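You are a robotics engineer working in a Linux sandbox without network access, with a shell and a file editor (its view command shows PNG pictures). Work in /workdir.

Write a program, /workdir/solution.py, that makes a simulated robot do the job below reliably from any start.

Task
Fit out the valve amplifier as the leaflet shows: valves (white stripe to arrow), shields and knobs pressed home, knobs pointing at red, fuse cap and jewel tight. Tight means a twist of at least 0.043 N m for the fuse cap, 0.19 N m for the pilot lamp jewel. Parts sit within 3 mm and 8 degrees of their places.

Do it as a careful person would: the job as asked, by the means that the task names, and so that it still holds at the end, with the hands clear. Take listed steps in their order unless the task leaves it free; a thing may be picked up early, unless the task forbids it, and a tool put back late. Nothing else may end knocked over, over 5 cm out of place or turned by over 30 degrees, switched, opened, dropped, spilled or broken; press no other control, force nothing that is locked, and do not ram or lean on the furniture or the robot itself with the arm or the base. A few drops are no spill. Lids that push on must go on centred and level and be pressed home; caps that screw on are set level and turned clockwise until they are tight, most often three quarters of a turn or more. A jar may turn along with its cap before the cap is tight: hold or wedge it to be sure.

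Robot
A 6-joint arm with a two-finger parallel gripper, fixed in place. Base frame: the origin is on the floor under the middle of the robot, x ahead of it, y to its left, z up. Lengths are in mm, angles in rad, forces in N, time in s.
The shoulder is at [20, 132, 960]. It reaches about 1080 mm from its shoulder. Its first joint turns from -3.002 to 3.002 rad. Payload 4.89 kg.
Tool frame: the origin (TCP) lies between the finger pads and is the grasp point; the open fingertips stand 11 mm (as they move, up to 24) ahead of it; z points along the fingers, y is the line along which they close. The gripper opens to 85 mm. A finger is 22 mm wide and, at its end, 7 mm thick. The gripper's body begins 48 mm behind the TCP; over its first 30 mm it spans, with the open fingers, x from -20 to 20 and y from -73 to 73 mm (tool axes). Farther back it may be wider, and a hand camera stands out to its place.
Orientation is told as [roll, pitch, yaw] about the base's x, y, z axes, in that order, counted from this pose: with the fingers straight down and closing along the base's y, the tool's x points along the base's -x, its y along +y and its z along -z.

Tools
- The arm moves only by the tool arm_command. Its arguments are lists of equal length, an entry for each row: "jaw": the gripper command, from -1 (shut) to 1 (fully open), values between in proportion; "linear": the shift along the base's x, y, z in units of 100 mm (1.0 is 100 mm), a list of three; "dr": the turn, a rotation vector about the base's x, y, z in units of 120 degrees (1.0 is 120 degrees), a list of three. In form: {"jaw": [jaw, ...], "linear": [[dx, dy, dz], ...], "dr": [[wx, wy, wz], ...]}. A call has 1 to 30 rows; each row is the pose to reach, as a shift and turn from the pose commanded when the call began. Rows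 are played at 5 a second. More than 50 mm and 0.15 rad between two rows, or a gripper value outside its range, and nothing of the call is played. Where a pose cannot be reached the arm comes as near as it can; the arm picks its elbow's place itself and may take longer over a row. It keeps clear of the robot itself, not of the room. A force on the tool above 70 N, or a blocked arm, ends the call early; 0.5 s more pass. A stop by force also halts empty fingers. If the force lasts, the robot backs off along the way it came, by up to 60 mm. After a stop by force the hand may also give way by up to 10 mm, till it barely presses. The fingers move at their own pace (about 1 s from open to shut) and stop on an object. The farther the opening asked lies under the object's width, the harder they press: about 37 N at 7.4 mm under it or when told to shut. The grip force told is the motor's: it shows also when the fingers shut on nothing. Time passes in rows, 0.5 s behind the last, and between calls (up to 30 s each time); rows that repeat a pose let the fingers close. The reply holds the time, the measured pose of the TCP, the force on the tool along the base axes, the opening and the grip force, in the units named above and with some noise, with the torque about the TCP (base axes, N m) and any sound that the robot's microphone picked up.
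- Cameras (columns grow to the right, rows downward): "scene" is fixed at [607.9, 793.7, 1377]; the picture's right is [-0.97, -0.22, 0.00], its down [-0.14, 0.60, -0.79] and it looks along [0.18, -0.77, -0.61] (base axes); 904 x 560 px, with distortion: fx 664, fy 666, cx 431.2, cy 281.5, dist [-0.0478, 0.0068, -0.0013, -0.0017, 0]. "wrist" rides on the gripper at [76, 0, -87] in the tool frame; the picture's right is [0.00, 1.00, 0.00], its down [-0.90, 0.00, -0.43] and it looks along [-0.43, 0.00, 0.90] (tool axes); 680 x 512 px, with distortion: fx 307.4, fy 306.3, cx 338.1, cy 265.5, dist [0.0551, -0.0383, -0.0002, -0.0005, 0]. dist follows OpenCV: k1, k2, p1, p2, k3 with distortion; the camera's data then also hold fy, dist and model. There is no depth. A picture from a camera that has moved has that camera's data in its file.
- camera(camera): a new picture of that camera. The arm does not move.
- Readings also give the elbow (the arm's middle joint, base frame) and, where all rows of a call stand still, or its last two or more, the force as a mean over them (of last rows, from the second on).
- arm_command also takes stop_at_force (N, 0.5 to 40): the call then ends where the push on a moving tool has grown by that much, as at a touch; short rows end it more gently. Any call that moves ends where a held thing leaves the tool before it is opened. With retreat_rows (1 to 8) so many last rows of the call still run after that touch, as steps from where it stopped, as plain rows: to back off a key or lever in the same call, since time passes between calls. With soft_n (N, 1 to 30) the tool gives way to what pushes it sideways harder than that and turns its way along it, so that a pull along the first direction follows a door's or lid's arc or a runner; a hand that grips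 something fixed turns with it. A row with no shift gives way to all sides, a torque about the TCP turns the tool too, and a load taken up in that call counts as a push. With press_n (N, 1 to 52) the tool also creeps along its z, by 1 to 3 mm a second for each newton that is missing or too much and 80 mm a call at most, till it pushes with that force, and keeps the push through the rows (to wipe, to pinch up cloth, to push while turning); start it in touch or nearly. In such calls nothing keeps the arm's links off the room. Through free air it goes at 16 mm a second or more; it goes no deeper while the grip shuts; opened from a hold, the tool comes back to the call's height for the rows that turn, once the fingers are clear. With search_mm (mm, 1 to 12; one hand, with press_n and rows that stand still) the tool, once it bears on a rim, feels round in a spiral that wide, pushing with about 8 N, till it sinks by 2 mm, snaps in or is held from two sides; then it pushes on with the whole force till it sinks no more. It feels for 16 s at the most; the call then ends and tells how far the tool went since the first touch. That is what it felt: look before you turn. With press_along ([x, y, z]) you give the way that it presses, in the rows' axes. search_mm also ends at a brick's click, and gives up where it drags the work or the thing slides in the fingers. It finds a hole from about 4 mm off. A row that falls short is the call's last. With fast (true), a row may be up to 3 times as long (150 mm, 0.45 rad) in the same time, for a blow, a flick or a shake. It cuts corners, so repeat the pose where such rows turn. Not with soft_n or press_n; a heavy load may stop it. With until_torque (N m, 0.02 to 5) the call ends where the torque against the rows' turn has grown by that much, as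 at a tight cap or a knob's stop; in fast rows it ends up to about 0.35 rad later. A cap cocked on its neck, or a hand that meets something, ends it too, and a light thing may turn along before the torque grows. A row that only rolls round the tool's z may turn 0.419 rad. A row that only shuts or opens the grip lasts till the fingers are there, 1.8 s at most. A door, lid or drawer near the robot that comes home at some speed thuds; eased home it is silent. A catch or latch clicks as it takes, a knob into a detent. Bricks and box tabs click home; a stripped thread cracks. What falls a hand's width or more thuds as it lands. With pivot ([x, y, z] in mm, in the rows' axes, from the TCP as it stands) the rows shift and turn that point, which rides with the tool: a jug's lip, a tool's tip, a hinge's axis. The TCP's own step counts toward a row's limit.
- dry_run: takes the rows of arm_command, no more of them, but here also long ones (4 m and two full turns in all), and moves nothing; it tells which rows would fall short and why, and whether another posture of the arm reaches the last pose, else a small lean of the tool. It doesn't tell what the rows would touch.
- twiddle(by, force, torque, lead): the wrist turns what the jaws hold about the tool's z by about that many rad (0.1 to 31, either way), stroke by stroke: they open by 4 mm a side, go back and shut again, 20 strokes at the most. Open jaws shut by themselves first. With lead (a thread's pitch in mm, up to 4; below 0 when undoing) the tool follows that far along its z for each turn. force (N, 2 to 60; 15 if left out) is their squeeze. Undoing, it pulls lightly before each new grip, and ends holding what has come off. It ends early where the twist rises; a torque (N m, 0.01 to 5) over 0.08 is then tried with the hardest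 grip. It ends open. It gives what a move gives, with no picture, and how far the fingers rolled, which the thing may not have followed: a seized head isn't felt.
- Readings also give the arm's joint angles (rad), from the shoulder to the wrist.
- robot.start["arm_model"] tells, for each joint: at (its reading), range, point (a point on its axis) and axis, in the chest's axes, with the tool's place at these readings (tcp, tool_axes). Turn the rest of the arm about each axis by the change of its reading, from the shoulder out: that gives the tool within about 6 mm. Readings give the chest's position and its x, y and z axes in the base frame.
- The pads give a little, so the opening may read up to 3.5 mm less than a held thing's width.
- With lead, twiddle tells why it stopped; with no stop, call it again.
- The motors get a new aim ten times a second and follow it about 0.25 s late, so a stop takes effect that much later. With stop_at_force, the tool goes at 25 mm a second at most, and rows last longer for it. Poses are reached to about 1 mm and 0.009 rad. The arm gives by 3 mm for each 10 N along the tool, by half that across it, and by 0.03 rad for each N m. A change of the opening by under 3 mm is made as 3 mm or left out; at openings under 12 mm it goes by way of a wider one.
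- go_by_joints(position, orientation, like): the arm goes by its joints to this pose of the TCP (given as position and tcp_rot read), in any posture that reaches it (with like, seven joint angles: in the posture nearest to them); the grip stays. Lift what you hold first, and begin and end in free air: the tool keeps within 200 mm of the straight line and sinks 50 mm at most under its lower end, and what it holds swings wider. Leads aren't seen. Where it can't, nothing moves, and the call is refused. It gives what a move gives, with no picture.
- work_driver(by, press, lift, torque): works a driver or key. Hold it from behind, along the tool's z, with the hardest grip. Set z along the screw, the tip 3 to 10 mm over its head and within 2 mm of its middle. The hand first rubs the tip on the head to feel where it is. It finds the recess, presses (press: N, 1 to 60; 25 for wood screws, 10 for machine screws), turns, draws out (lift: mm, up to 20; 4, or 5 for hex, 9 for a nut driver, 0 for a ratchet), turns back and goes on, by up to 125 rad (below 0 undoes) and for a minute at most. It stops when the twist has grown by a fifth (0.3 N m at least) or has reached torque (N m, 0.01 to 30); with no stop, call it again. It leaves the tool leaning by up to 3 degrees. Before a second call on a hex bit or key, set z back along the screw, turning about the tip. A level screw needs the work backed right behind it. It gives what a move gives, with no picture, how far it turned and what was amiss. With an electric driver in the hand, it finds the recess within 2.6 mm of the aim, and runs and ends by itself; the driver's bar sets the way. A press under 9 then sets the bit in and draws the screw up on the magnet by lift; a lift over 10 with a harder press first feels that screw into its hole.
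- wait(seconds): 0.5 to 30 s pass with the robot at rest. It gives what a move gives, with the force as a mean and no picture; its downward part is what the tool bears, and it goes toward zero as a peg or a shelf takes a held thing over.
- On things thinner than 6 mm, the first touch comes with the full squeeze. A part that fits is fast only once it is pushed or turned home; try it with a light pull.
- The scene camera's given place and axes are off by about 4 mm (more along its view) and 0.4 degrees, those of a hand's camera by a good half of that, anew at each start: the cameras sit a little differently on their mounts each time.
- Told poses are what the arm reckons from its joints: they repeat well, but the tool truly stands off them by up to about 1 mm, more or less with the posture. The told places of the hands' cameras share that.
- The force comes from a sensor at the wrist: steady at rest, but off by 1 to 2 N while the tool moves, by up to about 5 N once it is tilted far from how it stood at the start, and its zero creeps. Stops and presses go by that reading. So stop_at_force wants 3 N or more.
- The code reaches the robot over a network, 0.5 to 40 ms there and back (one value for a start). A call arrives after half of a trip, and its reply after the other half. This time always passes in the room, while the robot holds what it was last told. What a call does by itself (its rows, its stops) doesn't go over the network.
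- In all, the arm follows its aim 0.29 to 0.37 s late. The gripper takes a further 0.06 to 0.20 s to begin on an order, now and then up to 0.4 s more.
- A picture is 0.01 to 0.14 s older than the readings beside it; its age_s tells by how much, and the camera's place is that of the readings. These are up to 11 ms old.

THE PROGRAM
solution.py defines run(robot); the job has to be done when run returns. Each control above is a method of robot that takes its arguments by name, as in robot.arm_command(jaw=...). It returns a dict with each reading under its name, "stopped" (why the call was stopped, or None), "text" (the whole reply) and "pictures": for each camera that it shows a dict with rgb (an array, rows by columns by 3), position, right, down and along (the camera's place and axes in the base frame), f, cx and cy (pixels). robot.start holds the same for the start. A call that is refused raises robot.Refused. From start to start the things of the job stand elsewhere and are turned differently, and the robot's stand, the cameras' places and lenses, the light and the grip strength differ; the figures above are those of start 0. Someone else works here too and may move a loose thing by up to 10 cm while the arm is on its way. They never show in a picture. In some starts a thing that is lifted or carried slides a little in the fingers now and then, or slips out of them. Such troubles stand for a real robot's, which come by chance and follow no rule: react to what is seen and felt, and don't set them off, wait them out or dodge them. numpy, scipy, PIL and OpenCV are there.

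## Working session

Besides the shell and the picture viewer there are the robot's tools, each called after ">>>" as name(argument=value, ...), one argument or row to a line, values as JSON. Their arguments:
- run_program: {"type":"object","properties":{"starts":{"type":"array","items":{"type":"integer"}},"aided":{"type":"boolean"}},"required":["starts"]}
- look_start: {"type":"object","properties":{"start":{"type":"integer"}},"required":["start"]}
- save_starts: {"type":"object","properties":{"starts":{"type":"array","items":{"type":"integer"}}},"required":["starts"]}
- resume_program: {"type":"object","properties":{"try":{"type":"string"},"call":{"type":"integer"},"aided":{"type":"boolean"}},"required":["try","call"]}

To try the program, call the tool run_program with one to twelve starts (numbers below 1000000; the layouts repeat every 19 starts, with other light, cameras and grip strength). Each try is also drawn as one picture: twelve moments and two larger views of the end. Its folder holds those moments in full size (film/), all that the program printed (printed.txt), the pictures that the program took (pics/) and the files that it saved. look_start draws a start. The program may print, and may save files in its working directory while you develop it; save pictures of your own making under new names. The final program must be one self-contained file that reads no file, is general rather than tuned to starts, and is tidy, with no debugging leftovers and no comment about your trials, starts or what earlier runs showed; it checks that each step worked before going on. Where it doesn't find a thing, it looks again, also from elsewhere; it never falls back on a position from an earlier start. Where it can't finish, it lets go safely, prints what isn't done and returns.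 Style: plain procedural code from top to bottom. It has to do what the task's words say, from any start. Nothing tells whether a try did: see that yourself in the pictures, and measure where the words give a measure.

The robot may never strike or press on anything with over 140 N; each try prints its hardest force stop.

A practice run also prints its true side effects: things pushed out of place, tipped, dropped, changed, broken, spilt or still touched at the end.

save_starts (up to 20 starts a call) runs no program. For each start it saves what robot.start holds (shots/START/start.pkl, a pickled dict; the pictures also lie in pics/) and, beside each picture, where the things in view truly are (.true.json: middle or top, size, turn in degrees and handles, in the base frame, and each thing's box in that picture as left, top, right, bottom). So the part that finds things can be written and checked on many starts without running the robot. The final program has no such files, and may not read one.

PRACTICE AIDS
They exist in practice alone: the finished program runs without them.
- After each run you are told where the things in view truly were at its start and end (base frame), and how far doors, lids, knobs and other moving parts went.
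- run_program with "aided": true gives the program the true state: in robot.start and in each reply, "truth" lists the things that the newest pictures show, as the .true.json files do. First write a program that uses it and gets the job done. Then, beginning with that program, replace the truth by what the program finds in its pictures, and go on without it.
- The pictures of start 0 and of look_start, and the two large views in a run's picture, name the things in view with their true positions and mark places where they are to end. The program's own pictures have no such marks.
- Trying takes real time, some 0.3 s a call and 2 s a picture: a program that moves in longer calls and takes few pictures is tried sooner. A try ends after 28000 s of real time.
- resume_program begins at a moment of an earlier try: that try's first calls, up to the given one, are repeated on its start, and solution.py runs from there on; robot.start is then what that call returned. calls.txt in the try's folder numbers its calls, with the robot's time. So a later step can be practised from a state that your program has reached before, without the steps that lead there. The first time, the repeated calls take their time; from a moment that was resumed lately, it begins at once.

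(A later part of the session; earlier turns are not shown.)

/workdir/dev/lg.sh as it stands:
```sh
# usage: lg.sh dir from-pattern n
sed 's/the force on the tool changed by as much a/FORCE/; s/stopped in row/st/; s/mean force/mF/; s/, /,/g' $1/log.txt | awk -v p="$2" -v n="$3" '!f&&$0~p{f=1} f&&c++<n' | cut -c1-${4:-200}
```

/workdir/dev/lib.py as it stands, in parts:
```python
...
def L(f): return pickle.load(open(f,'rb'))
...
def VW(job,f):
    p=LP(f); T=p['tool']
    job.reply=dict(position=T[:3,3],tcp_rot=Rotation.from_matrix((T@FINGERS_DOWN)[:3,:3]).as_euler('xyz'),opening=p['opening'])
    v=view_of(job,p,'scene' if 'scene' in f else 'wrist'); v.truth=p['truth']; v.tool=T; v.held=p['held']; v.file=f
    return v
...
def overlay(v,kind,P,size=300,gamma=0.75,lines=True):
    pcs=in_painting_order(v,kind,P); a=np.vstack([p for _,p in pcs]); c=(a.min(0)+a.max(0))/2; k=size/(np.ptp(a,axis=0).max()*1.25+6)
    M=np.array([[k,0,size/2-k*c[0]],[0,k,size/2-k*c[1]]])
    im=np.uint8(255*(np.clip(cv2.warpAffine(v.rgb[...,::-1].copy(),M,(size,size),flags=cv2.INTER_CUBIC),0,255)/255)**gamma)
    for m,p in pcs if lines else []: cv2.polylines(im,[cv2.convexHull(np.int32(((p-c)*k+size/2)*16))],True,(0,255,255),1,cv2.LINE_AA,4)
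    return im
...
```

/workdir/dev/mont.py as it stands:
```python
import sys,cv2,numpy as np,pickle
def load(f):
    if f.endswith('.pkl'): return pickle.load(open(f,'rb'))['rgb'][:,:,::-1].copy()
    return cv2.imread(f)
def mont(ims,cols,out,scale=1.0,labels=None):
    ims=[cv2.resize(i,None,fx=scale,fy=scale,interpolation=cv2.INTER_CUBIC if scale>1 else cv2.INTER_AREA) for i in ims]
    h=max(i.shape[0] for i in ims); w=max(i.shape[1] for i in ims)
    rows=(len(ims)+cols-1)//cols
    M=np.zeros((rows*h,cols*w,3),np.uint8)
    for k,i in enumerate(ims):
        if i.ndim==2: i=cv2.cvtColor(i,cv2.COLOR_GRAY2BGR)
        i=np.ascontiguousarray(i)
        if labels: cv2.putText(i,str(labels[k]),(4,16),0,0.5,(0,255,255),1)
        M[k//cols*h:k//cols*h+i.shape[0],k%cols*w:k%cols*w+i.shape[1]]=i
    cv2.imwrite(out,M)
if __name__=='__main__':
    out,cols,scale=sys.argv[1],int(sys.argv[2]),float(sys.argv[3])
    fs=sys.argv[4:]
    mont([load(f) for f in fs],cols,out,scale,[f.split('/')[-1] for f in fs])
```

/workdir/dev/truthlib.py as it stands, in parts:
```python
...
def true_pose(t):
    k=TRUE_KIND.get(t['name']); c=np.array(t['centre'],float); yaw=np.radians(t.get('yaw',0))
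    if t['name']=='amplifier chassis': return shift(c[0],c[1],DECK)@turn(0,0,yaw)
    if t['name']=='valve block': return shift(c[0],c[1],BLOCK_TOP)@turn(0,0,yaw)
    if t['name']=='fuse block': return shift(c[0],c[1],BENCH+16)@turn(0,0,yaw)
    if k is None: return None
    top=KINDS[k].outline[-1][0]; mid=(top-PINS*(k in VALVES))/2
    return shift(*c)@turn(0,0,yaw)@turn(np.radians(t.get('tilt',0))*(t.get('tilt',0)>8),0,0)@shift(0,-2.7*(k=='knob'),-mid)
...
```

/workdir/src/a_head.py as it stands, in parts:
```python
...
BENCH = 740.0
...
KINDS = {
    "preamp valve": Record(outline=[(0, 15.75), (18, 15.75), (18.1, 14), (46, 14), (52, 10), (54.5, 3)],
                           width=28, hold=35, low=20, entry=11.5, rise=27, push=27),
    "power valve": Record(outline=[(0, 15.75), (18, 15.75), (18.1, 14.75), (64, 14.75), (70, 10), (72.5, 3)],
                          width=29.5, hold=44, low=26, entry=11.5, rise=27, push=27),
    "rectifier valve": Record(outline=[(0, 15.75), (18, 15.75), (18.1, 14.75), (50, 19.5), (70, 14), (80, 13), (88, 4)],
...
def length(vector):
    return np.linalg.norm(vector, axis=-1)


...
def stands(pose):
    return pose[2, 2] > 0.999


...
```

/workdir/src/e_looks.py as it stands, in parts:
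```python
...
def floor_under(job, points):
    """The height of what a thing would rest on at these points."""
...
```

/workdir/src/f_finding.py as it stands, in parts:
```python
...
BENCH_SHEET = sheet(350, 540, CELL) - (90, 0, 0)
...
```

```bash
cd /workdir; sh dev/lg.sh runs/011_start7 'travel<pull_chassis' 8 200; echo; sh dev/lg.sh runs/011_start7 '^16[0-9]\.' 14 260; echo; sh dev/lg.sh runs/011_start10 'push_chassis' 14 220; echo; grep -h -A3 'roll_in_grip' runs/011_start{3,10,12}/log.txt | grep -E 'roll_in' | cut -c1-150; sh dev/lg.sh runs/011_start2 '===== fuse cap' 30 200 | tail -18
```

```text
95.2 travel<pull_chassis 23  [849.9,251.0,883.4] e [-0.2,0.2,-0.6] 0.007 F [-0.3,0.5,-0.3] Tz 0.03 op 70.1 
98.5 move<pull_chassis 8 {'stop_at_force': 8} [849.8,250.6,823.7] e [-0.3,-0.2,-0.3] 0.007 F [-0.1,0.0,0.0] Tz 0.05 op 70.1 
100.9 set_fingers<pull_chassis 1  [851.7,250.6,824.2] e [1.6,-0.2,0.2] 0.008 F [2.3,-0.7,1.1] Tz 0.07 op 48.0 
105.8 move<pull_chassis 21  [800.9,245.1,825.3] e [8.5,-0.7,1.3] 0.024 F [34.2,2.2,-0.1] Tz -0.6 op 48.0 
107.3 move<pull_chassis 4  [800.9,245.1,825.3] e [0.0,0.0,0.0] 0.022 F [9.0,1.5,2.7] Tz -0.66 op 48.0 
109.0 set_fingers<pull_chassis 1  [801.0,245.1,825.3] e [0.1,0.0,0.0] 0.022 F [0.2,0.6,-0.3] Tz 0.01 op 70.7 
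110.7 move<pull_chassis 5  [799.2,245.6,884.2] e [-1.8,0.5,-1.1] 0.025 F [-0.1,0.0,-0.9] Tz 0.02 op 70.7 
117.0 travel<look_from 22  [607.9,534.0,1000.3] e [-0.1,-0.4,0.3] 0.004 F [0.4,0.3,-0.3] Tz 0.02 op 85.2 

166.2 travel<find_stripe 12  [717.7,316.8,880.3] e [0.2,-0.3,0.3] 0.006 F [0.7,0.8,0.1] Tz 0.05 op 70.4 
PIC 22 close
>> look_closely 0.1s (True,'preamp valve [744.  330.6 760. ] t0 err [-0.1  1.   0.5  0.9  0. ]')
>> find_stripe 0.1s (True,'preamp valve [744.  330.6 760. ] t0 err [-0.1  1.   0.5  1.4  0. ]')
170.2 travel<take 10  [743.5,330.0,849.8] e [0.4,-0.5,-0.1] 0.003 F [0.2,0.7,0.1] Tz 0.03 op 42.5 
PIC 23 close
>> look_closely 0.1s (True,'preamp valve [743.4 331.  760. ] t0 err [0.5 0.6 0.5 1.4 0. ]')
171.4 move<take 2  [743.2,330.9,845.2] e [0.6,0.0,0.3] 0.003 F [0.3,0.6,-0.3] Tz 0.02 op 42.5 
173.4 take<fit 6 {'stop_at_force': 8} [742.7,330.9,821.9] e [0.1,0.0,17.0] 0.003 F [0.1,1.1,1.0] Tz 0.02 op 42.5 st 5: FORCEs was asked; the commanded pose now lies on the ro
174.7 move<take 3  [742.7,330.6,866.7] e [0.0,-0.4,-0.2] 0.005 F [0.6,0.9,-0.7] Tz 0.0 op 42.5 
NOTE FAILED preamp valve 174.7
>> fit 0.1s (None,'cost 2.2 tilt 5')
179.4 travel<find_stripe 10  [716.8,316.2,879.5] e [-0.3,-0.4,-0.5] 0.004 F [0.3,0.8,0.4] Tz 0.04 op 70.4 
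PIC 24 close

977.0 travel<push_chassis_back 15  [785.3,139.3,820.4] e [-0.3,0.5,-0.6] 0.006 F [0.8,0.3,0.2] Tz 0.01 op 85.1 
979.4 move<push_chassis_back 6 {'stop_at_force': 8} [785.3,139.4,780.8] e [-0.3,0.6,-0.2] 0.006 F [-0.4,0.5,0.5] Tz 0.0 op 85.1 
983.4 move<push_chassis_back 28  [814.3,140.8,781.9] e [-49.5,3.5,0.9] 0.033 F [-4.3,0.2,2.7] Tz -0.03 op 85.9 stops so far: 1,the hardest at 70 N | st 18: the force on the tool passed its limit at 70 N (the readings are
NOTE 983.4 move<push_chassis_back stops so far: 1,the hardest at 70 N | st 18: the force on the tool passed its limit at 70 N (the readings a
985.5 move<push_chassis_back 7  [785.7,140.8,780.9] e [1.4,-0.6,-1.0] 0.004 F [0.4,0.4,0.4] Tz -0.01 op 85.1 stops so far: 1,the hardest at 70 N
988.6 travel<push_chassis_back 12  [803.9,138.7,820.6] e [-0.4,0.2,-0.4] 0.002 F [0.2,0.2,0.2] Tz 0.02 op 85.1 stops so far: 1,the hardest at 70 N
991.0 move<push_chassis_back 6 {'stop_at_force': 8} [804.0,138.8,780.4] e [-0.3,0.3,-0.6] 0.002 F [0.5,0.7,0.4] Tz -0.01 op 85.1 stops so far: 1,the hardest at 70 N
994.5 move<push_chassis_back 21  [827.7,139.9,780.4] e [-36.1,2.6,-0.6] 0.029 F [-3.9,-1.0,2.8] Tz 0.06 op 85.9 stops so far: 2,the hardest at 70 N | st 15: the force on the tool passed its limit at 70 N (the readings ar
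NOTE 994.5 move<push_chassis_back stops so far: 2,the hardest at 70 N | st 15: the force on the tool passed its limit at 70 N (the readings a
996.6 move<push_chassis_back 7  [798.9,139.9,780.4] e [1.2,-0.6,0.0] 0.003 F [1.0,0.4,0.9] Tz -0.01 op 85.1 stops so far: 2,the hardest at 70 N
999.6 travel<push_chassis_back 12  [817.7,138.6,820.2] e [0.0,0.4,-0.8] 0.004 F [0.3,-0.2,0.6] Tz 0.04 op 85.1 stops so far: 2,the hardest at 70 N
1002.1 move<push_chassis_back 6 {'stop_at_force': 8} [817.7,138.6,780.6] e [0.0,0.4,-0.4] 0.004 F [0.8,0.4,1.0] Tz -0.01 op 85.1 stops so far: 2,the hardest at 70 N
1006.2 move<push_chassis_back 17  [852.1,139.6,780.9] e [-11.7,2.3,-0.1] 0.023 F [-40.7,1.6,8.4] Tz 0.23 op 86.6 stops so far: 2,the hardest at 70 N
1007.6 move<push_chassis_back 7  [841.4,138.0,780.1] e [7.6,0.1,-0.9] 0.003 F [0.4,0.0,0.5] Tz 0.01 op 85.1 stops so far: 2,the hardest at 70 N | st 5: the held thing left the tool; the commanded pose is now the measured

>> roll_in_grip 0.1s (-0.7, 'preamp valve [ 592.9 -308.3  760. ] t0 err [-0.5 -0.8  0.5  0.8 -0.3]')
>> roll_in_grip 0.1s (-5.1, 'preamp valve [ 749.2 -130.6  760. ] t0 err [ 1.2  1.6  0.5  5.1 -0. ]')
>> roll_in_grip 0.1s (0.0, 'power valve [ 628.8 -265.4  760.1] t1 err [ 2.2  2.2  0.4  1.4 -1. ]')
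>> roll_in_grip 0.1s (-3.2, 'power valve [ 591.9 -308.7  760. ] t0 err [0.6 0.7 0.5 5.3 0. ]')
>> roll_in_grip 0.1s (-2.9, 'power valve [ 591.5 -306.9  760. ] t0 err [1.  0.9 0.5 4.3 0. ]')
>> roll_in_grip 0.1s (-0.8, 'rectifier valve [ 670.  -217.   760.1] t1 err [ 3.1 -2.1 -0.3  1.3 -0.9]')
>> roll_in_grip 0.1s (-0.6, 'preamp valve [888.5 374.7 753.6] t2 err [-0.3 -0.7 -0.1  0.9 -1.9]')
>> roll_in_grip 0.1s (0.0, 'preamp valve [760.8 151.1 760.1] t1 err [ 0.3  0.1  0.4  2.2 -0.8]')
>> roll_in_grip 0.1s (-4.7, 'power valve [760.  210.1 760.1] t1 err [ 1.8  0.6  0.4  8.5 -0.4]')
>> roll_in_grip 0.1s (-4.4, 'power valve [763.1 149.8 760. ] t0 err [0.3 0.5 0.5 7.  0. ]')
>> roll_in_grip 0.1s (0.0, 'rectifier valve [762.9 329.3 760. ] t0 err [-2.5  2.  -0.2 -0.4  0. ]')
>> roll_in_grip 0.1s (2.1, 'preamp valve [613.6 404.1 760. ] t0 err [-0.1 -0.4  0.5 -1.7  0. ]')
>> roll_in_grip 0.1s (0.8, 'preamp valve [606.7 224.  760. ] t0 err [-0.2 -0.3  0.5  0.3 -0. ]')
>> roll_in_grip 0.1s (-3.1, 'power valve [609.  283.5 760. ] t0 err [-0.5  0.2  0.5  4.5  0.8]')
>> roll_in_grip 0.1s (1.3, 'power valve [612.7 343.  760. ] t0 err [-1.2 -0.4  0.5 -1.  -0. ]')
>> roll_in_grip 0.1s (-1.5, 'rectifier valve [616.5 462.3 760. ] t0 err [-0.   2.3 -0.2  1.9  0. ]')
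PIC 42 close
NOTE gone fuse cap [ 71.6 -38.    0.    0.    0. ] 365.9
>> look_closely 0.1s (None,'fuse cap [ 635.8 -102.7  740. ] t0 err [ 71.6 -38.    0.    0.    0. ]')
NOTE FAILED fuse cap 365.9
>> fit 0.1s (None,'cost 0.5 tilt 0')
373.0 travel<look_from 23  [597.7,309.0,999.6] e [-0.3,-0.4,-0.4] 0.006 F [-0.6,-0.6,-0.3] Tz 0.01 op 84.8 
PIC 43 survey
376.5 travel<look_from 14  [545.6,42.6,939.9] e [-0.0,0.1,-0.1] 0.005 F [0.3,-0.1,-0.2] Tz 0.03 op 84.8 
PIC 44 survey
380.0 travel<look_from 14  [652.1,-207.7,999.6] e [-0.3,0.1,-0.4] 0.005 F [-0.7,0.3,-0.6] Tz 0.01 op 84.8 
PIC 45 survey
382.7 travel<look_from 10  [821.0,-189.5,998.9] e [-0.4,0.5,-1.1] 0.005 F [-0.4,-0.5,-1.0] Tz 0.0 op 84.8 
PIC 46 survey
385.8 travel<look_from 12  [794.5,68.6,1000.3] e [0.2,0.0,0.3] 0.003 F [-0.2,-0.4,-0.7] Tz 0.0 op 84.8 
PIC 47 survey
388.9 travel<look_from 12  [767.6,327.5,1000.2] e [0.5,0.3,0.2] 0.003 F [-0.7,-0.9,-0.5] Tz 0.01 op 84.8 
PIC 48 survey
393.1 travel<look_from 17  [865.8,75.2,920.5] e [-0.2,-0.4,0.5] 0.004 F [-0.2,-0.3,0.3] Tz 0.02 op 84.8 awk: warning: escape sequence `\.' treated as plain `.'
```

```bash
cd /workdir && export OMP_NUM_THREADS=1; sh dev/lg.sh runs/011_start3 '^294.3' 22 330 | sed 's/the commanded pose now lies.*//' ; grep -h search_mm runs/011_*/log.txt | sed 's/.*search_mm.: //; s/\[[^]]*\] e//; s/F .*op//' | cut -c1-170; cd dev; cat >> lib.py <<'E'
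import os
def JV(f):
    """job and view as they were when picture f was taken"""
    p=L(f); job=Record(mount=p['mount'],fitted=p['fitted'],bench=p['bench'],pull=0,clutter=np.zeros((0,3)),chassis=p['known'][0][1])
    th=[Record(kind=k,pose=P) for k,P in p['known'][1:len(p['known'])-len(p['fitted'])]]
    job.blocks=[t for t in th if t.kind not in KINDS]; job.loose=[t for t in th if t.kind in KINDS]
    for t in th: t.floor=BENCH if t.kind not in KINDS or not stands(t.pose) else float(floor_under(job,t.pose[:3,3]))
    return job,VW(job,f)
def surveys(d):
    """(job, six views) for each survey of a run"""
    fs=sorted(glob.glob(d+'/s[0-9]*.pkl')); i=0
    while i<len(fs):
        if 'survey' in fs[i]:
            n=11 if 'scene' in fs[i-1] or 'wrist' in fs[i-1] else 9
            if i+n>=len(fs): break
            job,_=JV(fs[i+n]); job.blocks=[]; job.loose=[]; job.mat=np.zeros(BENCH_SHEET.shape[:2],bool)
            yield job,[VW(job,f) for f in fs[i:i+n]]; i+=n
        else: i+=1
E
cat > t16.py <<'E'
from lib import *
ims=[]
for d in ('011_start7','011_start11'):
    job,V=list(zip(range(2),surveys('../runs/'+d)))[1][1]
    t=[t for v in V for t in v.truth if t['name']=='rectifier valve'][0]
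    ims+=[overlay(v,t['name'],true_pose(t),220) for v in V]
for f in sorted(glob.glob('../runs/011_start11/s*close.pkl'))[2:11]:
    job,v=JV(f); p=min(job.loose,key=lambda p:length((p.pose-v.tool)[:2,3])); ims.append(overlay(v,p.kind,p.pose,220))
mont(ims,9,'../v/a.png')
E
python t16.py
```

```text
294.3 travel<carry 16  [710.6,-405.7,877.7] e [-0.4,0.2,-0.2] 0.006 F [0.6,-0.2,0.1] Tz -0.01 op 29.2 
PIC 34 held
INHAND [ 0.5  1.7  0.7  5.3 -0.3]
NOTE inhand power valve [ 0.5  1.7  0.7  5.3 -0.3] 294.3
>> locate_chassis 0.1s 4
295.5 move<feel_into 2  [710.6,-405.8,875.6] e [0.1,0.3,-0.3] 0.006 F [0.1,-0.6,0.3] Tz -0.02 op 29.2 
297.1 move<feel_into 8 {'stop_at_force': 5} [709.9,-406.9,863.5] e [-0.6,-0.8,13.6] 0.003 F [-1.3,-2.2,0.6] Tz -0.02 op 29.2 st 6: FORCEs was asked; 
299.4 press<feel_into 8 {'press_n': 8} [710.0,-407.0,862.3] e [0.1,-0.1,-1.2] 0.002 F [-1.6,-1.0,9.0] Tz 0.0 op 29.2 
300.9 press<feel_into 4 {'press_n': 1} [709.9,-406.9,862.4] e [-0.1,0.1,0.1] 0.002 F [-1.3,-2.0,1.2] Tz -0.01 op 29.2 
304.4 press<press_home 14 {'press_n': 27} [710.5,-407.8,862.3] e [0.6,-0.9,-0.1] 0.004 F [-3.3,0.1,26.6] Tz 0.0 op 29.2 
306.3 press<press_home 6 {'press_n': 1} [710.1,-407.1,862.8] e [-0.4,0.7,0.5] 0.004 F [-1.4,-1.9,1.3] Tz -0.02 op 29.2 
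309.8 press<press_home 14 {'press_n': 35} [710.5,-408.6,862.1] e [0.4,-1.5,-0.7] 0.003 F [-2.7,-1.7,33.6] Tz -0.01 op 29.2 
311.6 press<press_home 6 {'press_n': 1} [710.3,-407.7,862.9] e [-0.2,0.9,0.8] 0.003 F [-1.5,-3.8,1.5] Tz 0.0 op 29.2 
315.3 travel<carry 14  [593.4,-308.6,837.7] e [-0.0,1.5,-1.2] 0.013 F [0.1,-1.1,1.1] Tz -0.05 op 29.2 
316.4 move<feel_into 2  [593.6,-309.8,835.6] e [0.2,0.3,-0.1] 0.005 F [0.3,-0.1,0.6] Tz -0.03 op 29.2 
318.6 move<feel_into 8 {'stop_at_force': 5} [593.9,-310.3,812.0] e [0.5,-0.2,1.1] 0.005 F [-0.2,0.6,3.9] Tz -0.02 op 29.2 
319.9 set_fingers<let_go 1  [593.5,-309.9,810.5] e [-0.4,0.4,-1.5] 0.0 F [1.0,-0.6,0.5] Tz -0.04 op 38.9 
321.4 let_go<put_down 4  [593.5,-309.6,865.2] e [0.1,0.4,0.2] 0.0 F [0.9,-0.2,0.2] Tz -0.03 op 38.9 
NOTE FAILED power valve 321.4
>> fit 0.5s (None,'cost 1.7 tilt 14')
325.5 travel<find_stripe 11  [563.0,-300.8,879.7] e [-0.0,-0.0,-0.3] 0.005 F [1.0,-0.1,0.4] Tz -0.01 op 70.8 
PIC 35 close
3}  [1.8, -0.7, -6.0] 0.028 ped in row 6: it sank and bears again, or is held from two sides; the commanded pose is now the measured o
3}  [-1.5, -1.2, -5.9] 0.024 ped in row 6: it sank and bears again, or is held from two sides; the commanded pose is now the measured o
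3}  [1.5, 0.8, -8.9] 0.012 ped in row 6: it sank and bears again, or is held from two sides; the commanded pose is now the measured o
3}  [1.2, 0.6, -5.3] 0.017 ped in row 6: it sank and bears again, or is held from two sides; the commanded pose is now the measured o
3}  [-0.3, 0.2, -5.0] 0.001 ped in row 6: it sank and bears again, or is held from two sides; the commanded pose is now the measured o
```

View /workdir/v/a.png

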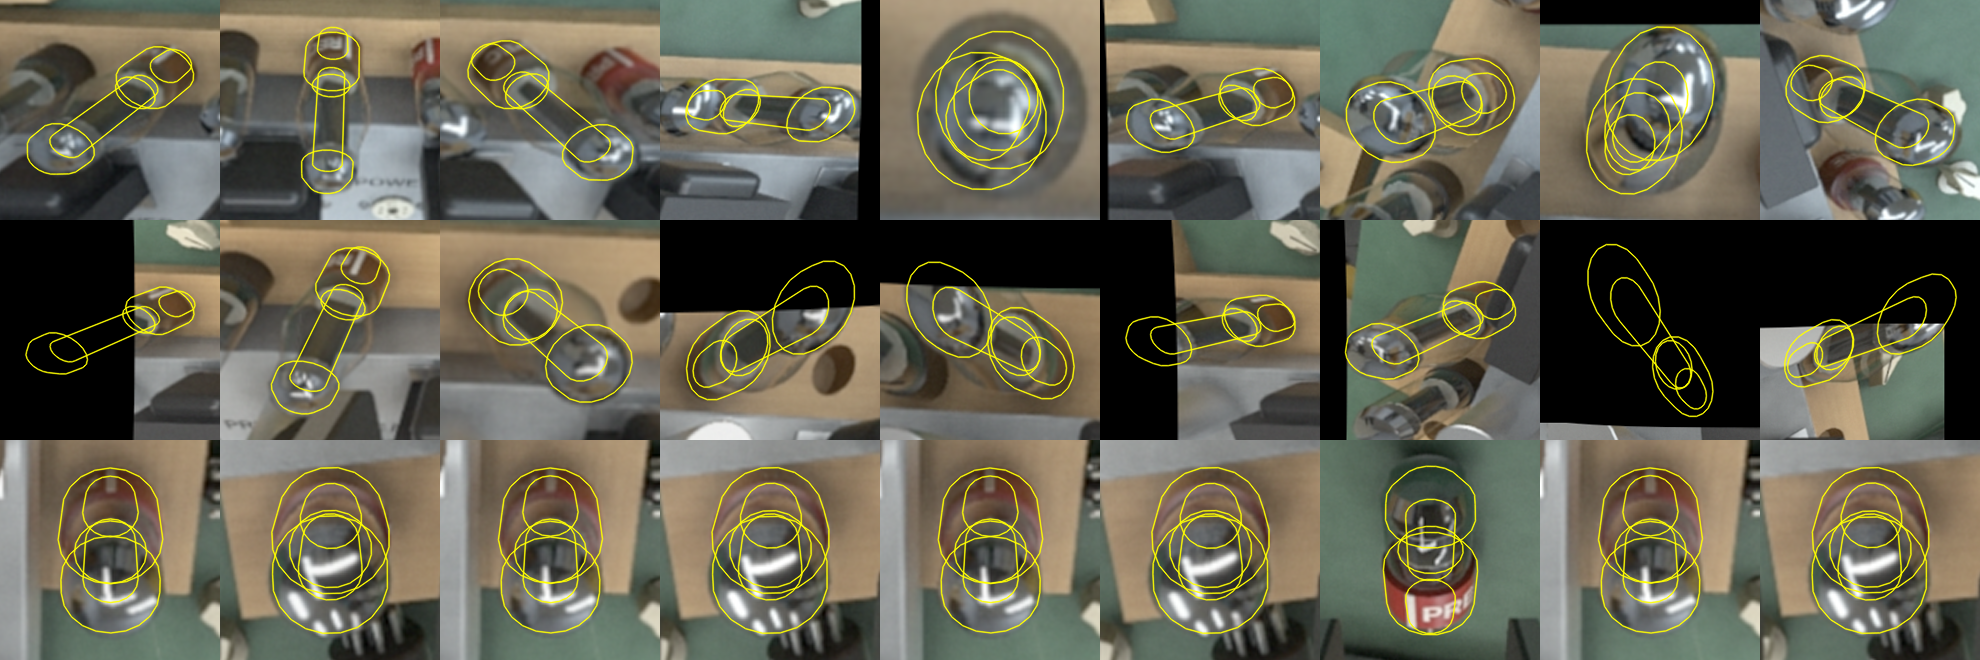

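```bash
cd /workdir; ls; ls runs | tail -20; wc -l src/*.py dev/*; cat src/a_head.py
```

```text
dev
pics
runs
shots
solution.py
src
start0
v
008_start1
008_start2
008_start4
009_start0
010_start1
010_start10
010_start11
010_start12
010_start14
010_start2
010_start3
010_start6
010_start8
011_start10
011_start11
011_start12
011_start2
011_start3
011_start6
011_start7
   135 src/a_head.py
   160 src/b_room.py
    83 src/c_motion.py
   148 src/d_pictures.py
   223 src/e_looks.py
   152 src/f_finding.py
   111 src/g_looking.py
   224 src/s_skills.py
    71 src/t_chassis.py
    26 src/u_run.py
    39 dev/ba0.py
    94 dev/base.py
     3 dev/build.sh
     1 dev/c4.npy
    40 dev/cam.py
    12 dev/ed.py
    23 dev/hand.py
     2 dev/lg.sh
    48 dev/lib.py
     1 dev/log.sh
    10 dev/m1.py
    20 dev/m2.py
    19 dev/mont.py
    67 dev/spy.py
    73 dev/stub.py
     3 dev/t1.py
    13 dev/t10.py
    28 dev/t11.py
     7 dev/t12.py
     8 dev/t13.py
     6 dev/t14.py
    12 dev/t15.py
     9 dev/t16.py
    14 dev/t2.py
     5 dev/t3.py
    10 dev/t4.py
    18 dev/t5.py
    14 dev/t6.py
    12 dev/t7.py
     3 dev/t8.py
    34 dev/t9.py
    36 dev/t9b.py
    21 dev/truthlib.py
  2038 total
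"""Fits out the valve amplifier in the order of its leaflet.

Lengths are in mm, angles in rad, forces in N. Poses are 4 x 4 matrices in the robot's base frame.
A part's own frame stands at its foot with z along its axis; a valve's stripe lies towards -y and a
knob points towards +y. The chassis frame lies in the middle of the deck, with the controls at -y.
"""
from types import SimpleNamespace as Record

import cv2
import numpy as np
from scipy import ndimage
from scipy.optimize import least_squares
from scipy.spatial import cKDTree
from scipy.spatial.transform import Rotation

# ---------------------------------------------------------------- the things of the job

BENCH = 740.0
DECK = BENCH + 55
BLOCK_TOP = BENCH + 20
BLOCK_HOLES = (-120, -60, 0, 60, 120)
PINS = 13.5
VALVES = ("preamp valve", "power valve", "rectifier valve")
KEYED = VALVES + ("knob",)

# outline: (height, radius) from the foot up.  width: between the pads.  hold: height at which the tool's
# axis crosses the part's.  low: lowest height for the fingertips.  entry: height above home at which the part
# rests once it has found its hole.  rise: height above home at which it hangs free.  push: force that seats it.
KINDS = {
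    "preamp valve": Record(outline=[(0, 15.75), (18, 15.75), (18.1, 14), (46, 14), (52, 10), (54.5, 3)],
                           width=28, hold=35, low=20, entry=11.5, rise=27, push=27),
    "power valve": Record(outline=[(0, 15.75), (18, 15.75), (18.1, 14.75), (64, 14.75), (70, 10), (72.5, 3)],
                          width=29.5, hold=44, low=26, entry=11.5, rise=27, push=27),
    "rectifier valve": Record(outline=[(0, 15.75), (18, 15.75), (18.1, 14.75), (50, 19.5), (70, 14), (80, 13), (88, 4)],
                              width=38, hold=50, low=33, entry=11.5, rise=27, push=27),
    "shield": Record(outline=[(0, 20), (60, 20), (66, 17.5)], width=40, hold=46, low=28, entry=12, rise=64, push=25),
    "fuse": Record(outline=[(0, 3.15), (32, 3.15)], width=6.3, hold=27, low=21, entry=7, rise=25, push=0),
    "jewel": Record(outline=[(0, 9.75), (9, 9.75), (14, 7), (17, 2)], width=19.5, hold=6, low=1.5, entry=4, rise=16, push=0),
    "fuse cap": Record(outline=[(0, 9.5), (16, 9.5)], width=19, hold=10, low=2.5, entry=5, rise=18, push=0),
    "knob": Record(outline=[(0, 13), (16, 13)], width=14.4, hold=11, low=4.5, entry=8, rise=18, push=22),
}

# The leaflet's steps: what goes in, and where its foot ends in the chassis frame.
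STEPS = (
    ("preamp valve", (-145, 0, 4)), ("preamp valve", (-75, 0, 4)),
    ("shield", (-145, 0, 1)), ("shield", (-75, 0, 1)),
    ("power valve", (-5, 0, 4)), ("power valve", (60, 0, 4)),
    ("rectifier valve", (135, 0, 4)),
    ("fuse", (135, -60, -1)), ("fuse cap", (135, -60, 13)), ("jewel", (65, -60, 3)),
    ("knob", (-140, -60, 4)), ("knob", (-75, -60, 4)), ("knob", (-10, -60, 4)),
)
TIGHT = {"fuse cap": 0.043, "jewel": 0.19}

# ---------------------------------------------------------------- geometry

UP = np.array([0.0, 0.0, 1.0])
FINGERS_DOWN = np.diag([-1.0, 1.0, -1.0, 1.0])
FIRST_JOINT = np.array([60.0, 0.0, 960.0])


def shift(x, y, z):
    pose = np.eye(4)
    pose[:3, 3] = x, y, z
    return pose


def turn(x, y, z):
    pose = np.eye(4)
    pose[:3, :3] = cv2.Rodrigues(np.array([x, y, z], float))[0]
    return pose


def raised(pose, by):
    return shift(0, 0, by) @ pose


def inverse(pose):
    return np.linalg.inv(pose)


def placed(pose, points):
    return np.asarray(points, float) @ pose[:3, :3].T + pose[:3, 3]


def nudged(pose, by):
    """The pose shifted by by[:3] and turned about its own origin by by[3:], both in base axes."""
    result = turn(*by[3:]) @ pose
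    result[:3, 3] = pose[:3, 3] + by[:3]
    return result


def difference(start, end):
    """The nudge that takes start to end."""
    return np.r_[end[:3, 3] - start[:3, 3], Rotation.from_matrix(end[:3, :3] @ start[:3, :3].T).as_rotvec()]


def length(vector):
    return np.linalg.norm(vector, axis=-1)


def unit(vector):
    return vector / np.maximum(length(vector), 1e-9)[..., None]


def wrapped(angle):
    return (angle + np.pi) % (2 * np.pi) - np.pi


def heading(vector):
    return np.arctan2(vector[1], vector[0])


def outward(point):
    """The level direction from the robot to a point."""
    return unit((point - FIRST_JOINT) * (1, 1, 0))


def swing(axis):
    """The shortest rotation vector that takes the vertical to this axis."""
    return unit(np.cross(UP, axis)) * np.arccos(np.clip(axis[2], -1, 1))


def stands(pose):
    return pose[2, 2] > 0.999


def ring(radius, height, count):
    angles = np.arange(count) * 2 * np.pi / count
    return np.c_[radius * np.cos(angles), radius * np.sin(angles), np.full(count, float(height))]


def lattice(xs, ys, zs):
    return np.stack(np.meshgrid(xs, ys, zs, indexing="ij"), -1).reshape(-1, 3).astype(float)
```

```bash
cd /workdir; cat src/b_room.py src/c_motion.py
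```

```text
# ---------------------------------------------------------------- reach and clearance

def arm_posture(tool):
    """Reach to spare, the last joint's angle, and points along the wrist's links."""
    along = tool[:3, 2]
    wrist = tool[:3, 3] - 242 * along
    x, y, _ = wrist - FIRST_JOINT
    first = np.arctan2(y, x) - np.arcsin(min(134 / np.hypot(x, y), 1))
    side = np.array([-np.sin(first), np.cos(first), 0])
    link = unit(np.cross(side, along))
    forearm = wrist + 100 * link - 134 * side
    stretch = length(forearm - FIRST_JOINT)
    roll = np.arctan2(-link @ tool[:3, 1], link @ tool[:3, 0])
    return Record(spare=min(817 - stretch, stretch - 260), roll=roll,
                  links=np.array([wrist, wrist + 100 * link, forearm + 67 * side, forearm]))


def fingertip(width):
    """How far the fingertips stand ahead of the TCP at this opening."""
    return np.interp(width, (30, 40, 60, 85), (24, 22.3, 18.6, 11))


def hand_boxes(width):
    """The half of the hand at +y as rounded boxes in the tool frame: middles, half sizes and radii."""
    tip, pad = fingertip(width), width / 2
    knuckle = 62 + width / 8
    boxes = np.array([
        (-11, 11, pad, pad + 8, tip - 20, tip, 0),
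        (-11, 11, pad, pad + 15, tip - 38, tip - 20, 0),
        (-14, 14, pad, pad + 31, -80, tip - 38, 0),
        (-20, 20, 0, pad + 25, -80, tip - 45, 0),
        (-14, 14, 0, knuckle, -95, tip - 68, 0),
        (-30, 30, 0, 40, -100, -72, 0),
        (0, 0, 0, 0, -240, -105, 41),
        (-55, -38, 0, 20, -122, -84, 0),
        (30, 100, 0, 15, -122, -80, 0)], float)
    return (boxes[:, 1:6:2] + boxes[:, 0:6:2]) / 2, (boxes[:, 1:6:2] - boxes[:, 0:6:2]) / 2, boxes[:, 6]


def clearance(points, tool, width, load=None):
    """The gap, up to 30 mm, between the points and the hand, its wrist and the part that it carries."""
    middles, halves, radii = hand_boxes(width)
    local = placed(inverse(tool), points)
    local[:, 1] = np.abs(local[:, 1])
    near = local[(np.abs(local[:, 0] - 22) < 108) & (local[:, 1] < 103) & (local[:, 2] < 54)]
    gaps = [30.0, np.min(length(np.maximum(np.abs(near[:, None] - middles) - halves, 0)) - radii, initial=30)]
    slope = tool[2, :3] * (1, 0, 1) - np.abs(tool[2, :3]) * (0, 1, 0)
    above_bench = tool[2, 3] + middles @ slope - halves @ np.abs(slope) - radii - BENCH
    gaps += [above_bench[1:].min(), 12 * above_bench[0]]
    for link in arm_posture(tool).links:
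        high = points[points[:, 2] > link[2] - 92]
        gaps += [np.min(length(high - link), initial=92) - 62, link[2] - 62 - BENCH]
    if load is not None:
        outline = np.array(KINDS[load.kind].outline)
        local = placed(load.grasp @ inverse(tool), points)
        below = np.maximum(-PINS * (load.kind in VALVES) - local[:, 2], local[:, 2] - outline[-1, 0])
        beside = length(local[:, :2]) - outline[:, 1].max()
        gaps.append(np.hypot(np.maximum(below, 0), np.maximum(beside, 0)).min())
    return np.min(gaps)


def box_points(x0, x1, y0, y1, z0, z1):
    """Points on the top and the sides of a box."""
    points = lattice(*(np.linspace(a, b, int((b - a) / 7) + 2) for a, b in ((x0, x1), (y0, y1), (z0, z1))))
    return points[np.isin(points[:, 0], (x0, x1)) | np.isin(points[:, 1], (y0, y1)) | (points[:, 2] == z1)]


def round_points(outline):
    """Points on the top and the side of a turned shape."""
    heights, radii = np.transpose(outline)
    levels = np.linspace(heights[0], heights[-1], int(np.ptp(heights) / 6) + 2)
    return np.vstack([ring(np.interp(z, heights, radii), z, 16) for z in levels] + [ring(radii[-1] / 2, heights[-1], 6)])


def chassis_points():
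    posts = [(-110, 68, 16, 50), (-145, 0, 17.5, 9), (-75, 0, 17.5, 9), (135, -60, 5, 9), (65, -60, 3, 9),
             (-140, -60, 1, 12), (-75, -60, 1, 12), (-10, -60, 1, 12)]
    return np.vstack([box_points(-180, 180, -95, 95, -55, -9), box_points(72, 158, 44, 92, 0, 67),
                      box_points(-54, 14, 44, 92, 0, 53)]
                     + [round_points([(0, radius), (top, radius)]) + (x, y, 0) for x, y, radius, top in posts]
                     + [lattice(np.linspace(-180, 180, 70), (-95, 95), 0), lattice((-180, 180), np.linspace(-95, 95, 38), 0)])


def obstacles(job, but=None):
    """Points on everything that stands on the bench."""
    clouds = [job.clutter, placed(job.chassis, chassis_points())]
    for block in job.blocks:
        corners = corners_of(block.kind)
        clouds.append(placed(block.pose, box_points(*np.c_[corners.min(0), corners.max(0)].ravel())))
    for part in job.loose:
        if part is not but:
            clouds.append(placed(part.pose, round_points(KINDS[part.kind].outline)))
    for kind, place in job.fitted:
        clouds.append(placed(job.chassis, round_points(KINDS[kind].outline) + place))
    return np.vstack(clouds)


# ---------------------------------------------------------------- choosing a grasp

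GRASP_TURNS = np.radians(np.arange(0, 360, 10))
UPRIGHT_TILTS = np.radians([0, 5, -5, 10, -10, 14, -14, 18, -18, 21, -21, 24, -24, 27, -27, 30, -30])
SIDE_TILTS = np.radians(np.arange(-120, 121, 7.5))
OPEN_BY = 14


def grasp_pose(kind, about, tilt, upright):
    """The tool's pose in the part's frame: turned about the part's axis, then tilted about the closing line."""
    shape = KINDS[kind]
    depth = (shape.hold - shape.low - 11 * abs(np.sin(tilt))) / np.cos(tilt) if upright else 6
    return (shift(0, 0, shape.hold) @ turn(0, 0, about) @ turn(0, tilt, 0) @ FINGERS_DOWN
            @ shift(0, 0, depth - fingertip(shape.width)))


def backed_off(tool, by):
    """The tool drawn back as nearly upward as the plane of its pads allows."""
    return shift(*(by * unit(UP - tool[2, 1] * tool[:3, 1]))) @ tool


def pose_cost(points, tool, width, rise):
    """How awkward it is to work at this pose and up to rise above it; infinite where it can't be done."""
    low, high = arm_posture(tool), arm_posture(raised(tool, rise))
    spare = min(low.spare, high.spare)
    if spare < 4 or abs(low.roll) > 2.97 or tool[2, 2] > -0.3:
        return np.inf
    gap = clearance(points, tool, width)
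    if gap < 3:
        return np.inf
    return ((max(0, 1 - spare / 25) * 2) ** 2 + (max(0, 1 - gap / 14) * 3) ** 2 + 8 * abs(tool[2, 1])
            + max(0, abs(low.roll) - 2.7) * 2 + abs(low.roll) / 20)


def arrival_costs(points, kind, goal, grasps):
    """How awkward it is to bring a part to the goal by each of a round of grasps, with room to turn one that screws on."""
    costs = [pose_cost(points, goal @ grasp, KINDS[kind].width + 9, KINDS[kind].rise) for grasp in grasps]
    return np.mean([np.roll(costs, k) for k in ((-2, -1, 0, 1, 2) if kind in TIGHT else (0,))], axis=0)


def plan_grasp(job, part, goals, keyed):
    """The best way to take a part to one of the goals, or None. Unless it is keyed, it may arrive turned about its axis."""
    points, best = obstacles(job, part), None
    upright, handiest = stands(part.pose), np.mean([length(swing(pose[:3, 2])) for pose in [part.pose] + goals[:1]])
    for tilt in UPRIGHT_TILTS if upright else sorted(SIDE_TILTS, key=lambda tilt: abs(abs(tilt) - handiest)):
        start = np.full(len(GRASP_TURNS), 4 * abs(abs(tilt) - handiest))
        if best is not None and start[0] >= best.cost:
            break
        if part.kind == "knob" and upright:
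            start[np.abs(np.cos(GRASP_TURNS)) > 0.01] = np.inf
        if part.kind in VALVES and keyed:
            start += np.maximum(np.abs(wrapped(GRASP_TURNS - np.pi / 2)) - 0.15, 0) ** 2 * 5
        grasps = [grasp_pose(part.kind, about, tilt, upright) for about in GRASP_TURNS]
        for i in np.flatnonzero(np.isfinite(start)):
            start[i] += pose_cost(points, part.pose @ grasps[i], KINDS[part.kind].width + OPEN_BY, 25)
        for goal in goals if np.isfinite(start).any() else ():
            end = arrival_costs(points, part.kind, goal, grasps)
            i, j = [np.argmin(start + end)] * 2 if keyed else (np.argmin(start), np.argmin(end))
            if start[i] + end[j] < (np.inf if best is None else best.cost):
                best = Record(cost=start[i] + end[j], grasp=grasps[i], goal=goal @ grasps[j] @ inverse(grasps[i]))
    return best


# ---------------------------------------------------------------- moving the arm

def measured(job):
    pose = shift(*job.reply["position"])
    pose[:3, :3] = Rotation.from_euler("xyz", job.reply["tcp_rot"]).as_matrix()
    return pose @ FINGERS_DOWN


def play(job, poses, widths=None, **options):
    """Plays the poses as rows. Tells whether all of them were played."""
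    widths = [job.width] * len(poses) if widths is None else widths
    for first in range(0, len(poses), 21):
        rows = np.array([difference(job.aim, pose) for pose in poses[first:first + 21]])
        last = first + len(rows) - 1
        job.reply = job.robot.arm_command(
            jaw=[float(width) / 42.5 - 1 for width in widths[first:last + 1]], linear=(rows[:, :3] / 100).tolist(),
            dr=(rows[:, 3:] / np.radians(120)).tolist(), **options)
        job.heard += job.reply["text"]
        job.aim, job.width = poses[last], widths[last]
        error = difference(job.aim, measured(job))
        cut_short = job.reply["stopped"] or "out of reach" in job.reply["text"]
        drifted = length(job.reply["force"]) < 6 and (length(error[:3]) > 1 or length(error[3:]) > 0.01)
        if cut_short or drifted or "press_n" in options:
            job.aim = measured(job)
        if cut_short:
            return False
    return True


def line(start, end, step=40.0):
    """Evenly spaced poses from start (left out) to end."""
    whole = difference(start, end)
    count = int(max(length(whole[:3]) / step, length(whole[3:]) / 0.13)) + 1
    return [nudged(start, whole * k / count) for k in range(1, count + 1)]


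def move(job, pose, step=40.0, **options):
    return play(job, line(job.aim, pose, step) + [pose], **options)


def set_fingers(job, width):
    play(job, [job.aim], [width])


def within_reach(tool):
    """The pose, leant outward and drawn in by as little as lets the arm reach it."""
    out = outward(tool[:3, 3])
    for _ in range(100):
        if arm_posture(tool).spare >= 3:
            break
        tool = nudged(tool, np.r_[-0.5 * out, 0.005 * np.cross(out, UP)])
    return tool


def crossing(start, end):
    """Poses from start to end that turn the way round which the last joint allows."""
    leans = [swing(-pose[:3, 2]) for pose in (start, end)]
    first, last = (heading((turn(*-lean) @ pose @ FINGERS_DOWN)[:, 0]) for lean, pose in zip(leans, (start, end)))
    step, lean, short = end[:3, 3] - start[:3, 3], leans[1] - leans[0], wrapped(last - first)
    ways = []
    for roll in (short, short - np.copysign(2 * np.pi, short)):
        count = int(max(length(step) / 40, (length(lean) + abs(roll)) / 0.125)) + 1
        ways.append([within_reach(shift(*(start[:3, 3] + s * step)) @ turn(*(leans[0] + s * lean))
                                  @ turn(0, 0, first + s * roll) @ FINGERS_DOWN) for s in np.linspace(0, 1, count + 1)])
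    return min(ways, key=lambda way: np.abs(np.diff([arm_posture(pose).roll for pose in way])).sum())


def travel(job, goal, width=None):
    """Goes up, across and down to a pose, no higher than it takes to keep well clear of everything."""
    points = obstacles(job, job.held)
    width = job.width if width is None else width
    span = KINDS[job.held.kind].width if job.held else max(width, job.width)
    lowest = max(job.aim[2, 3], goal[2, 3])
    for height in np.arange(lowest, max(lowest, 1010) + 1, 15):
        way = crossing(raised(job.aim, height - job.aim[2, 3]), raised(goal, height - goal[2, 3]))
        if all(clearance(points, pose, span, job.held) > 18 for a, b in zip(way, way[1:]) for pose in [a] + line(a, b, 22)):
            break
    lift = line(job.aim, way[0], 25)
    poses = lift + [pose for a, b in zip([way[0]] + way, way + [way[-1]]) for pose in line(a, b, 48)]
    poses = [within_reach(pose) for pose in poses + line(way[-1], goal, 25) + [goal]]
    return play(job, poses, [job.width] * len(lift) + [width] * (len(poses) - len(lift)))
```

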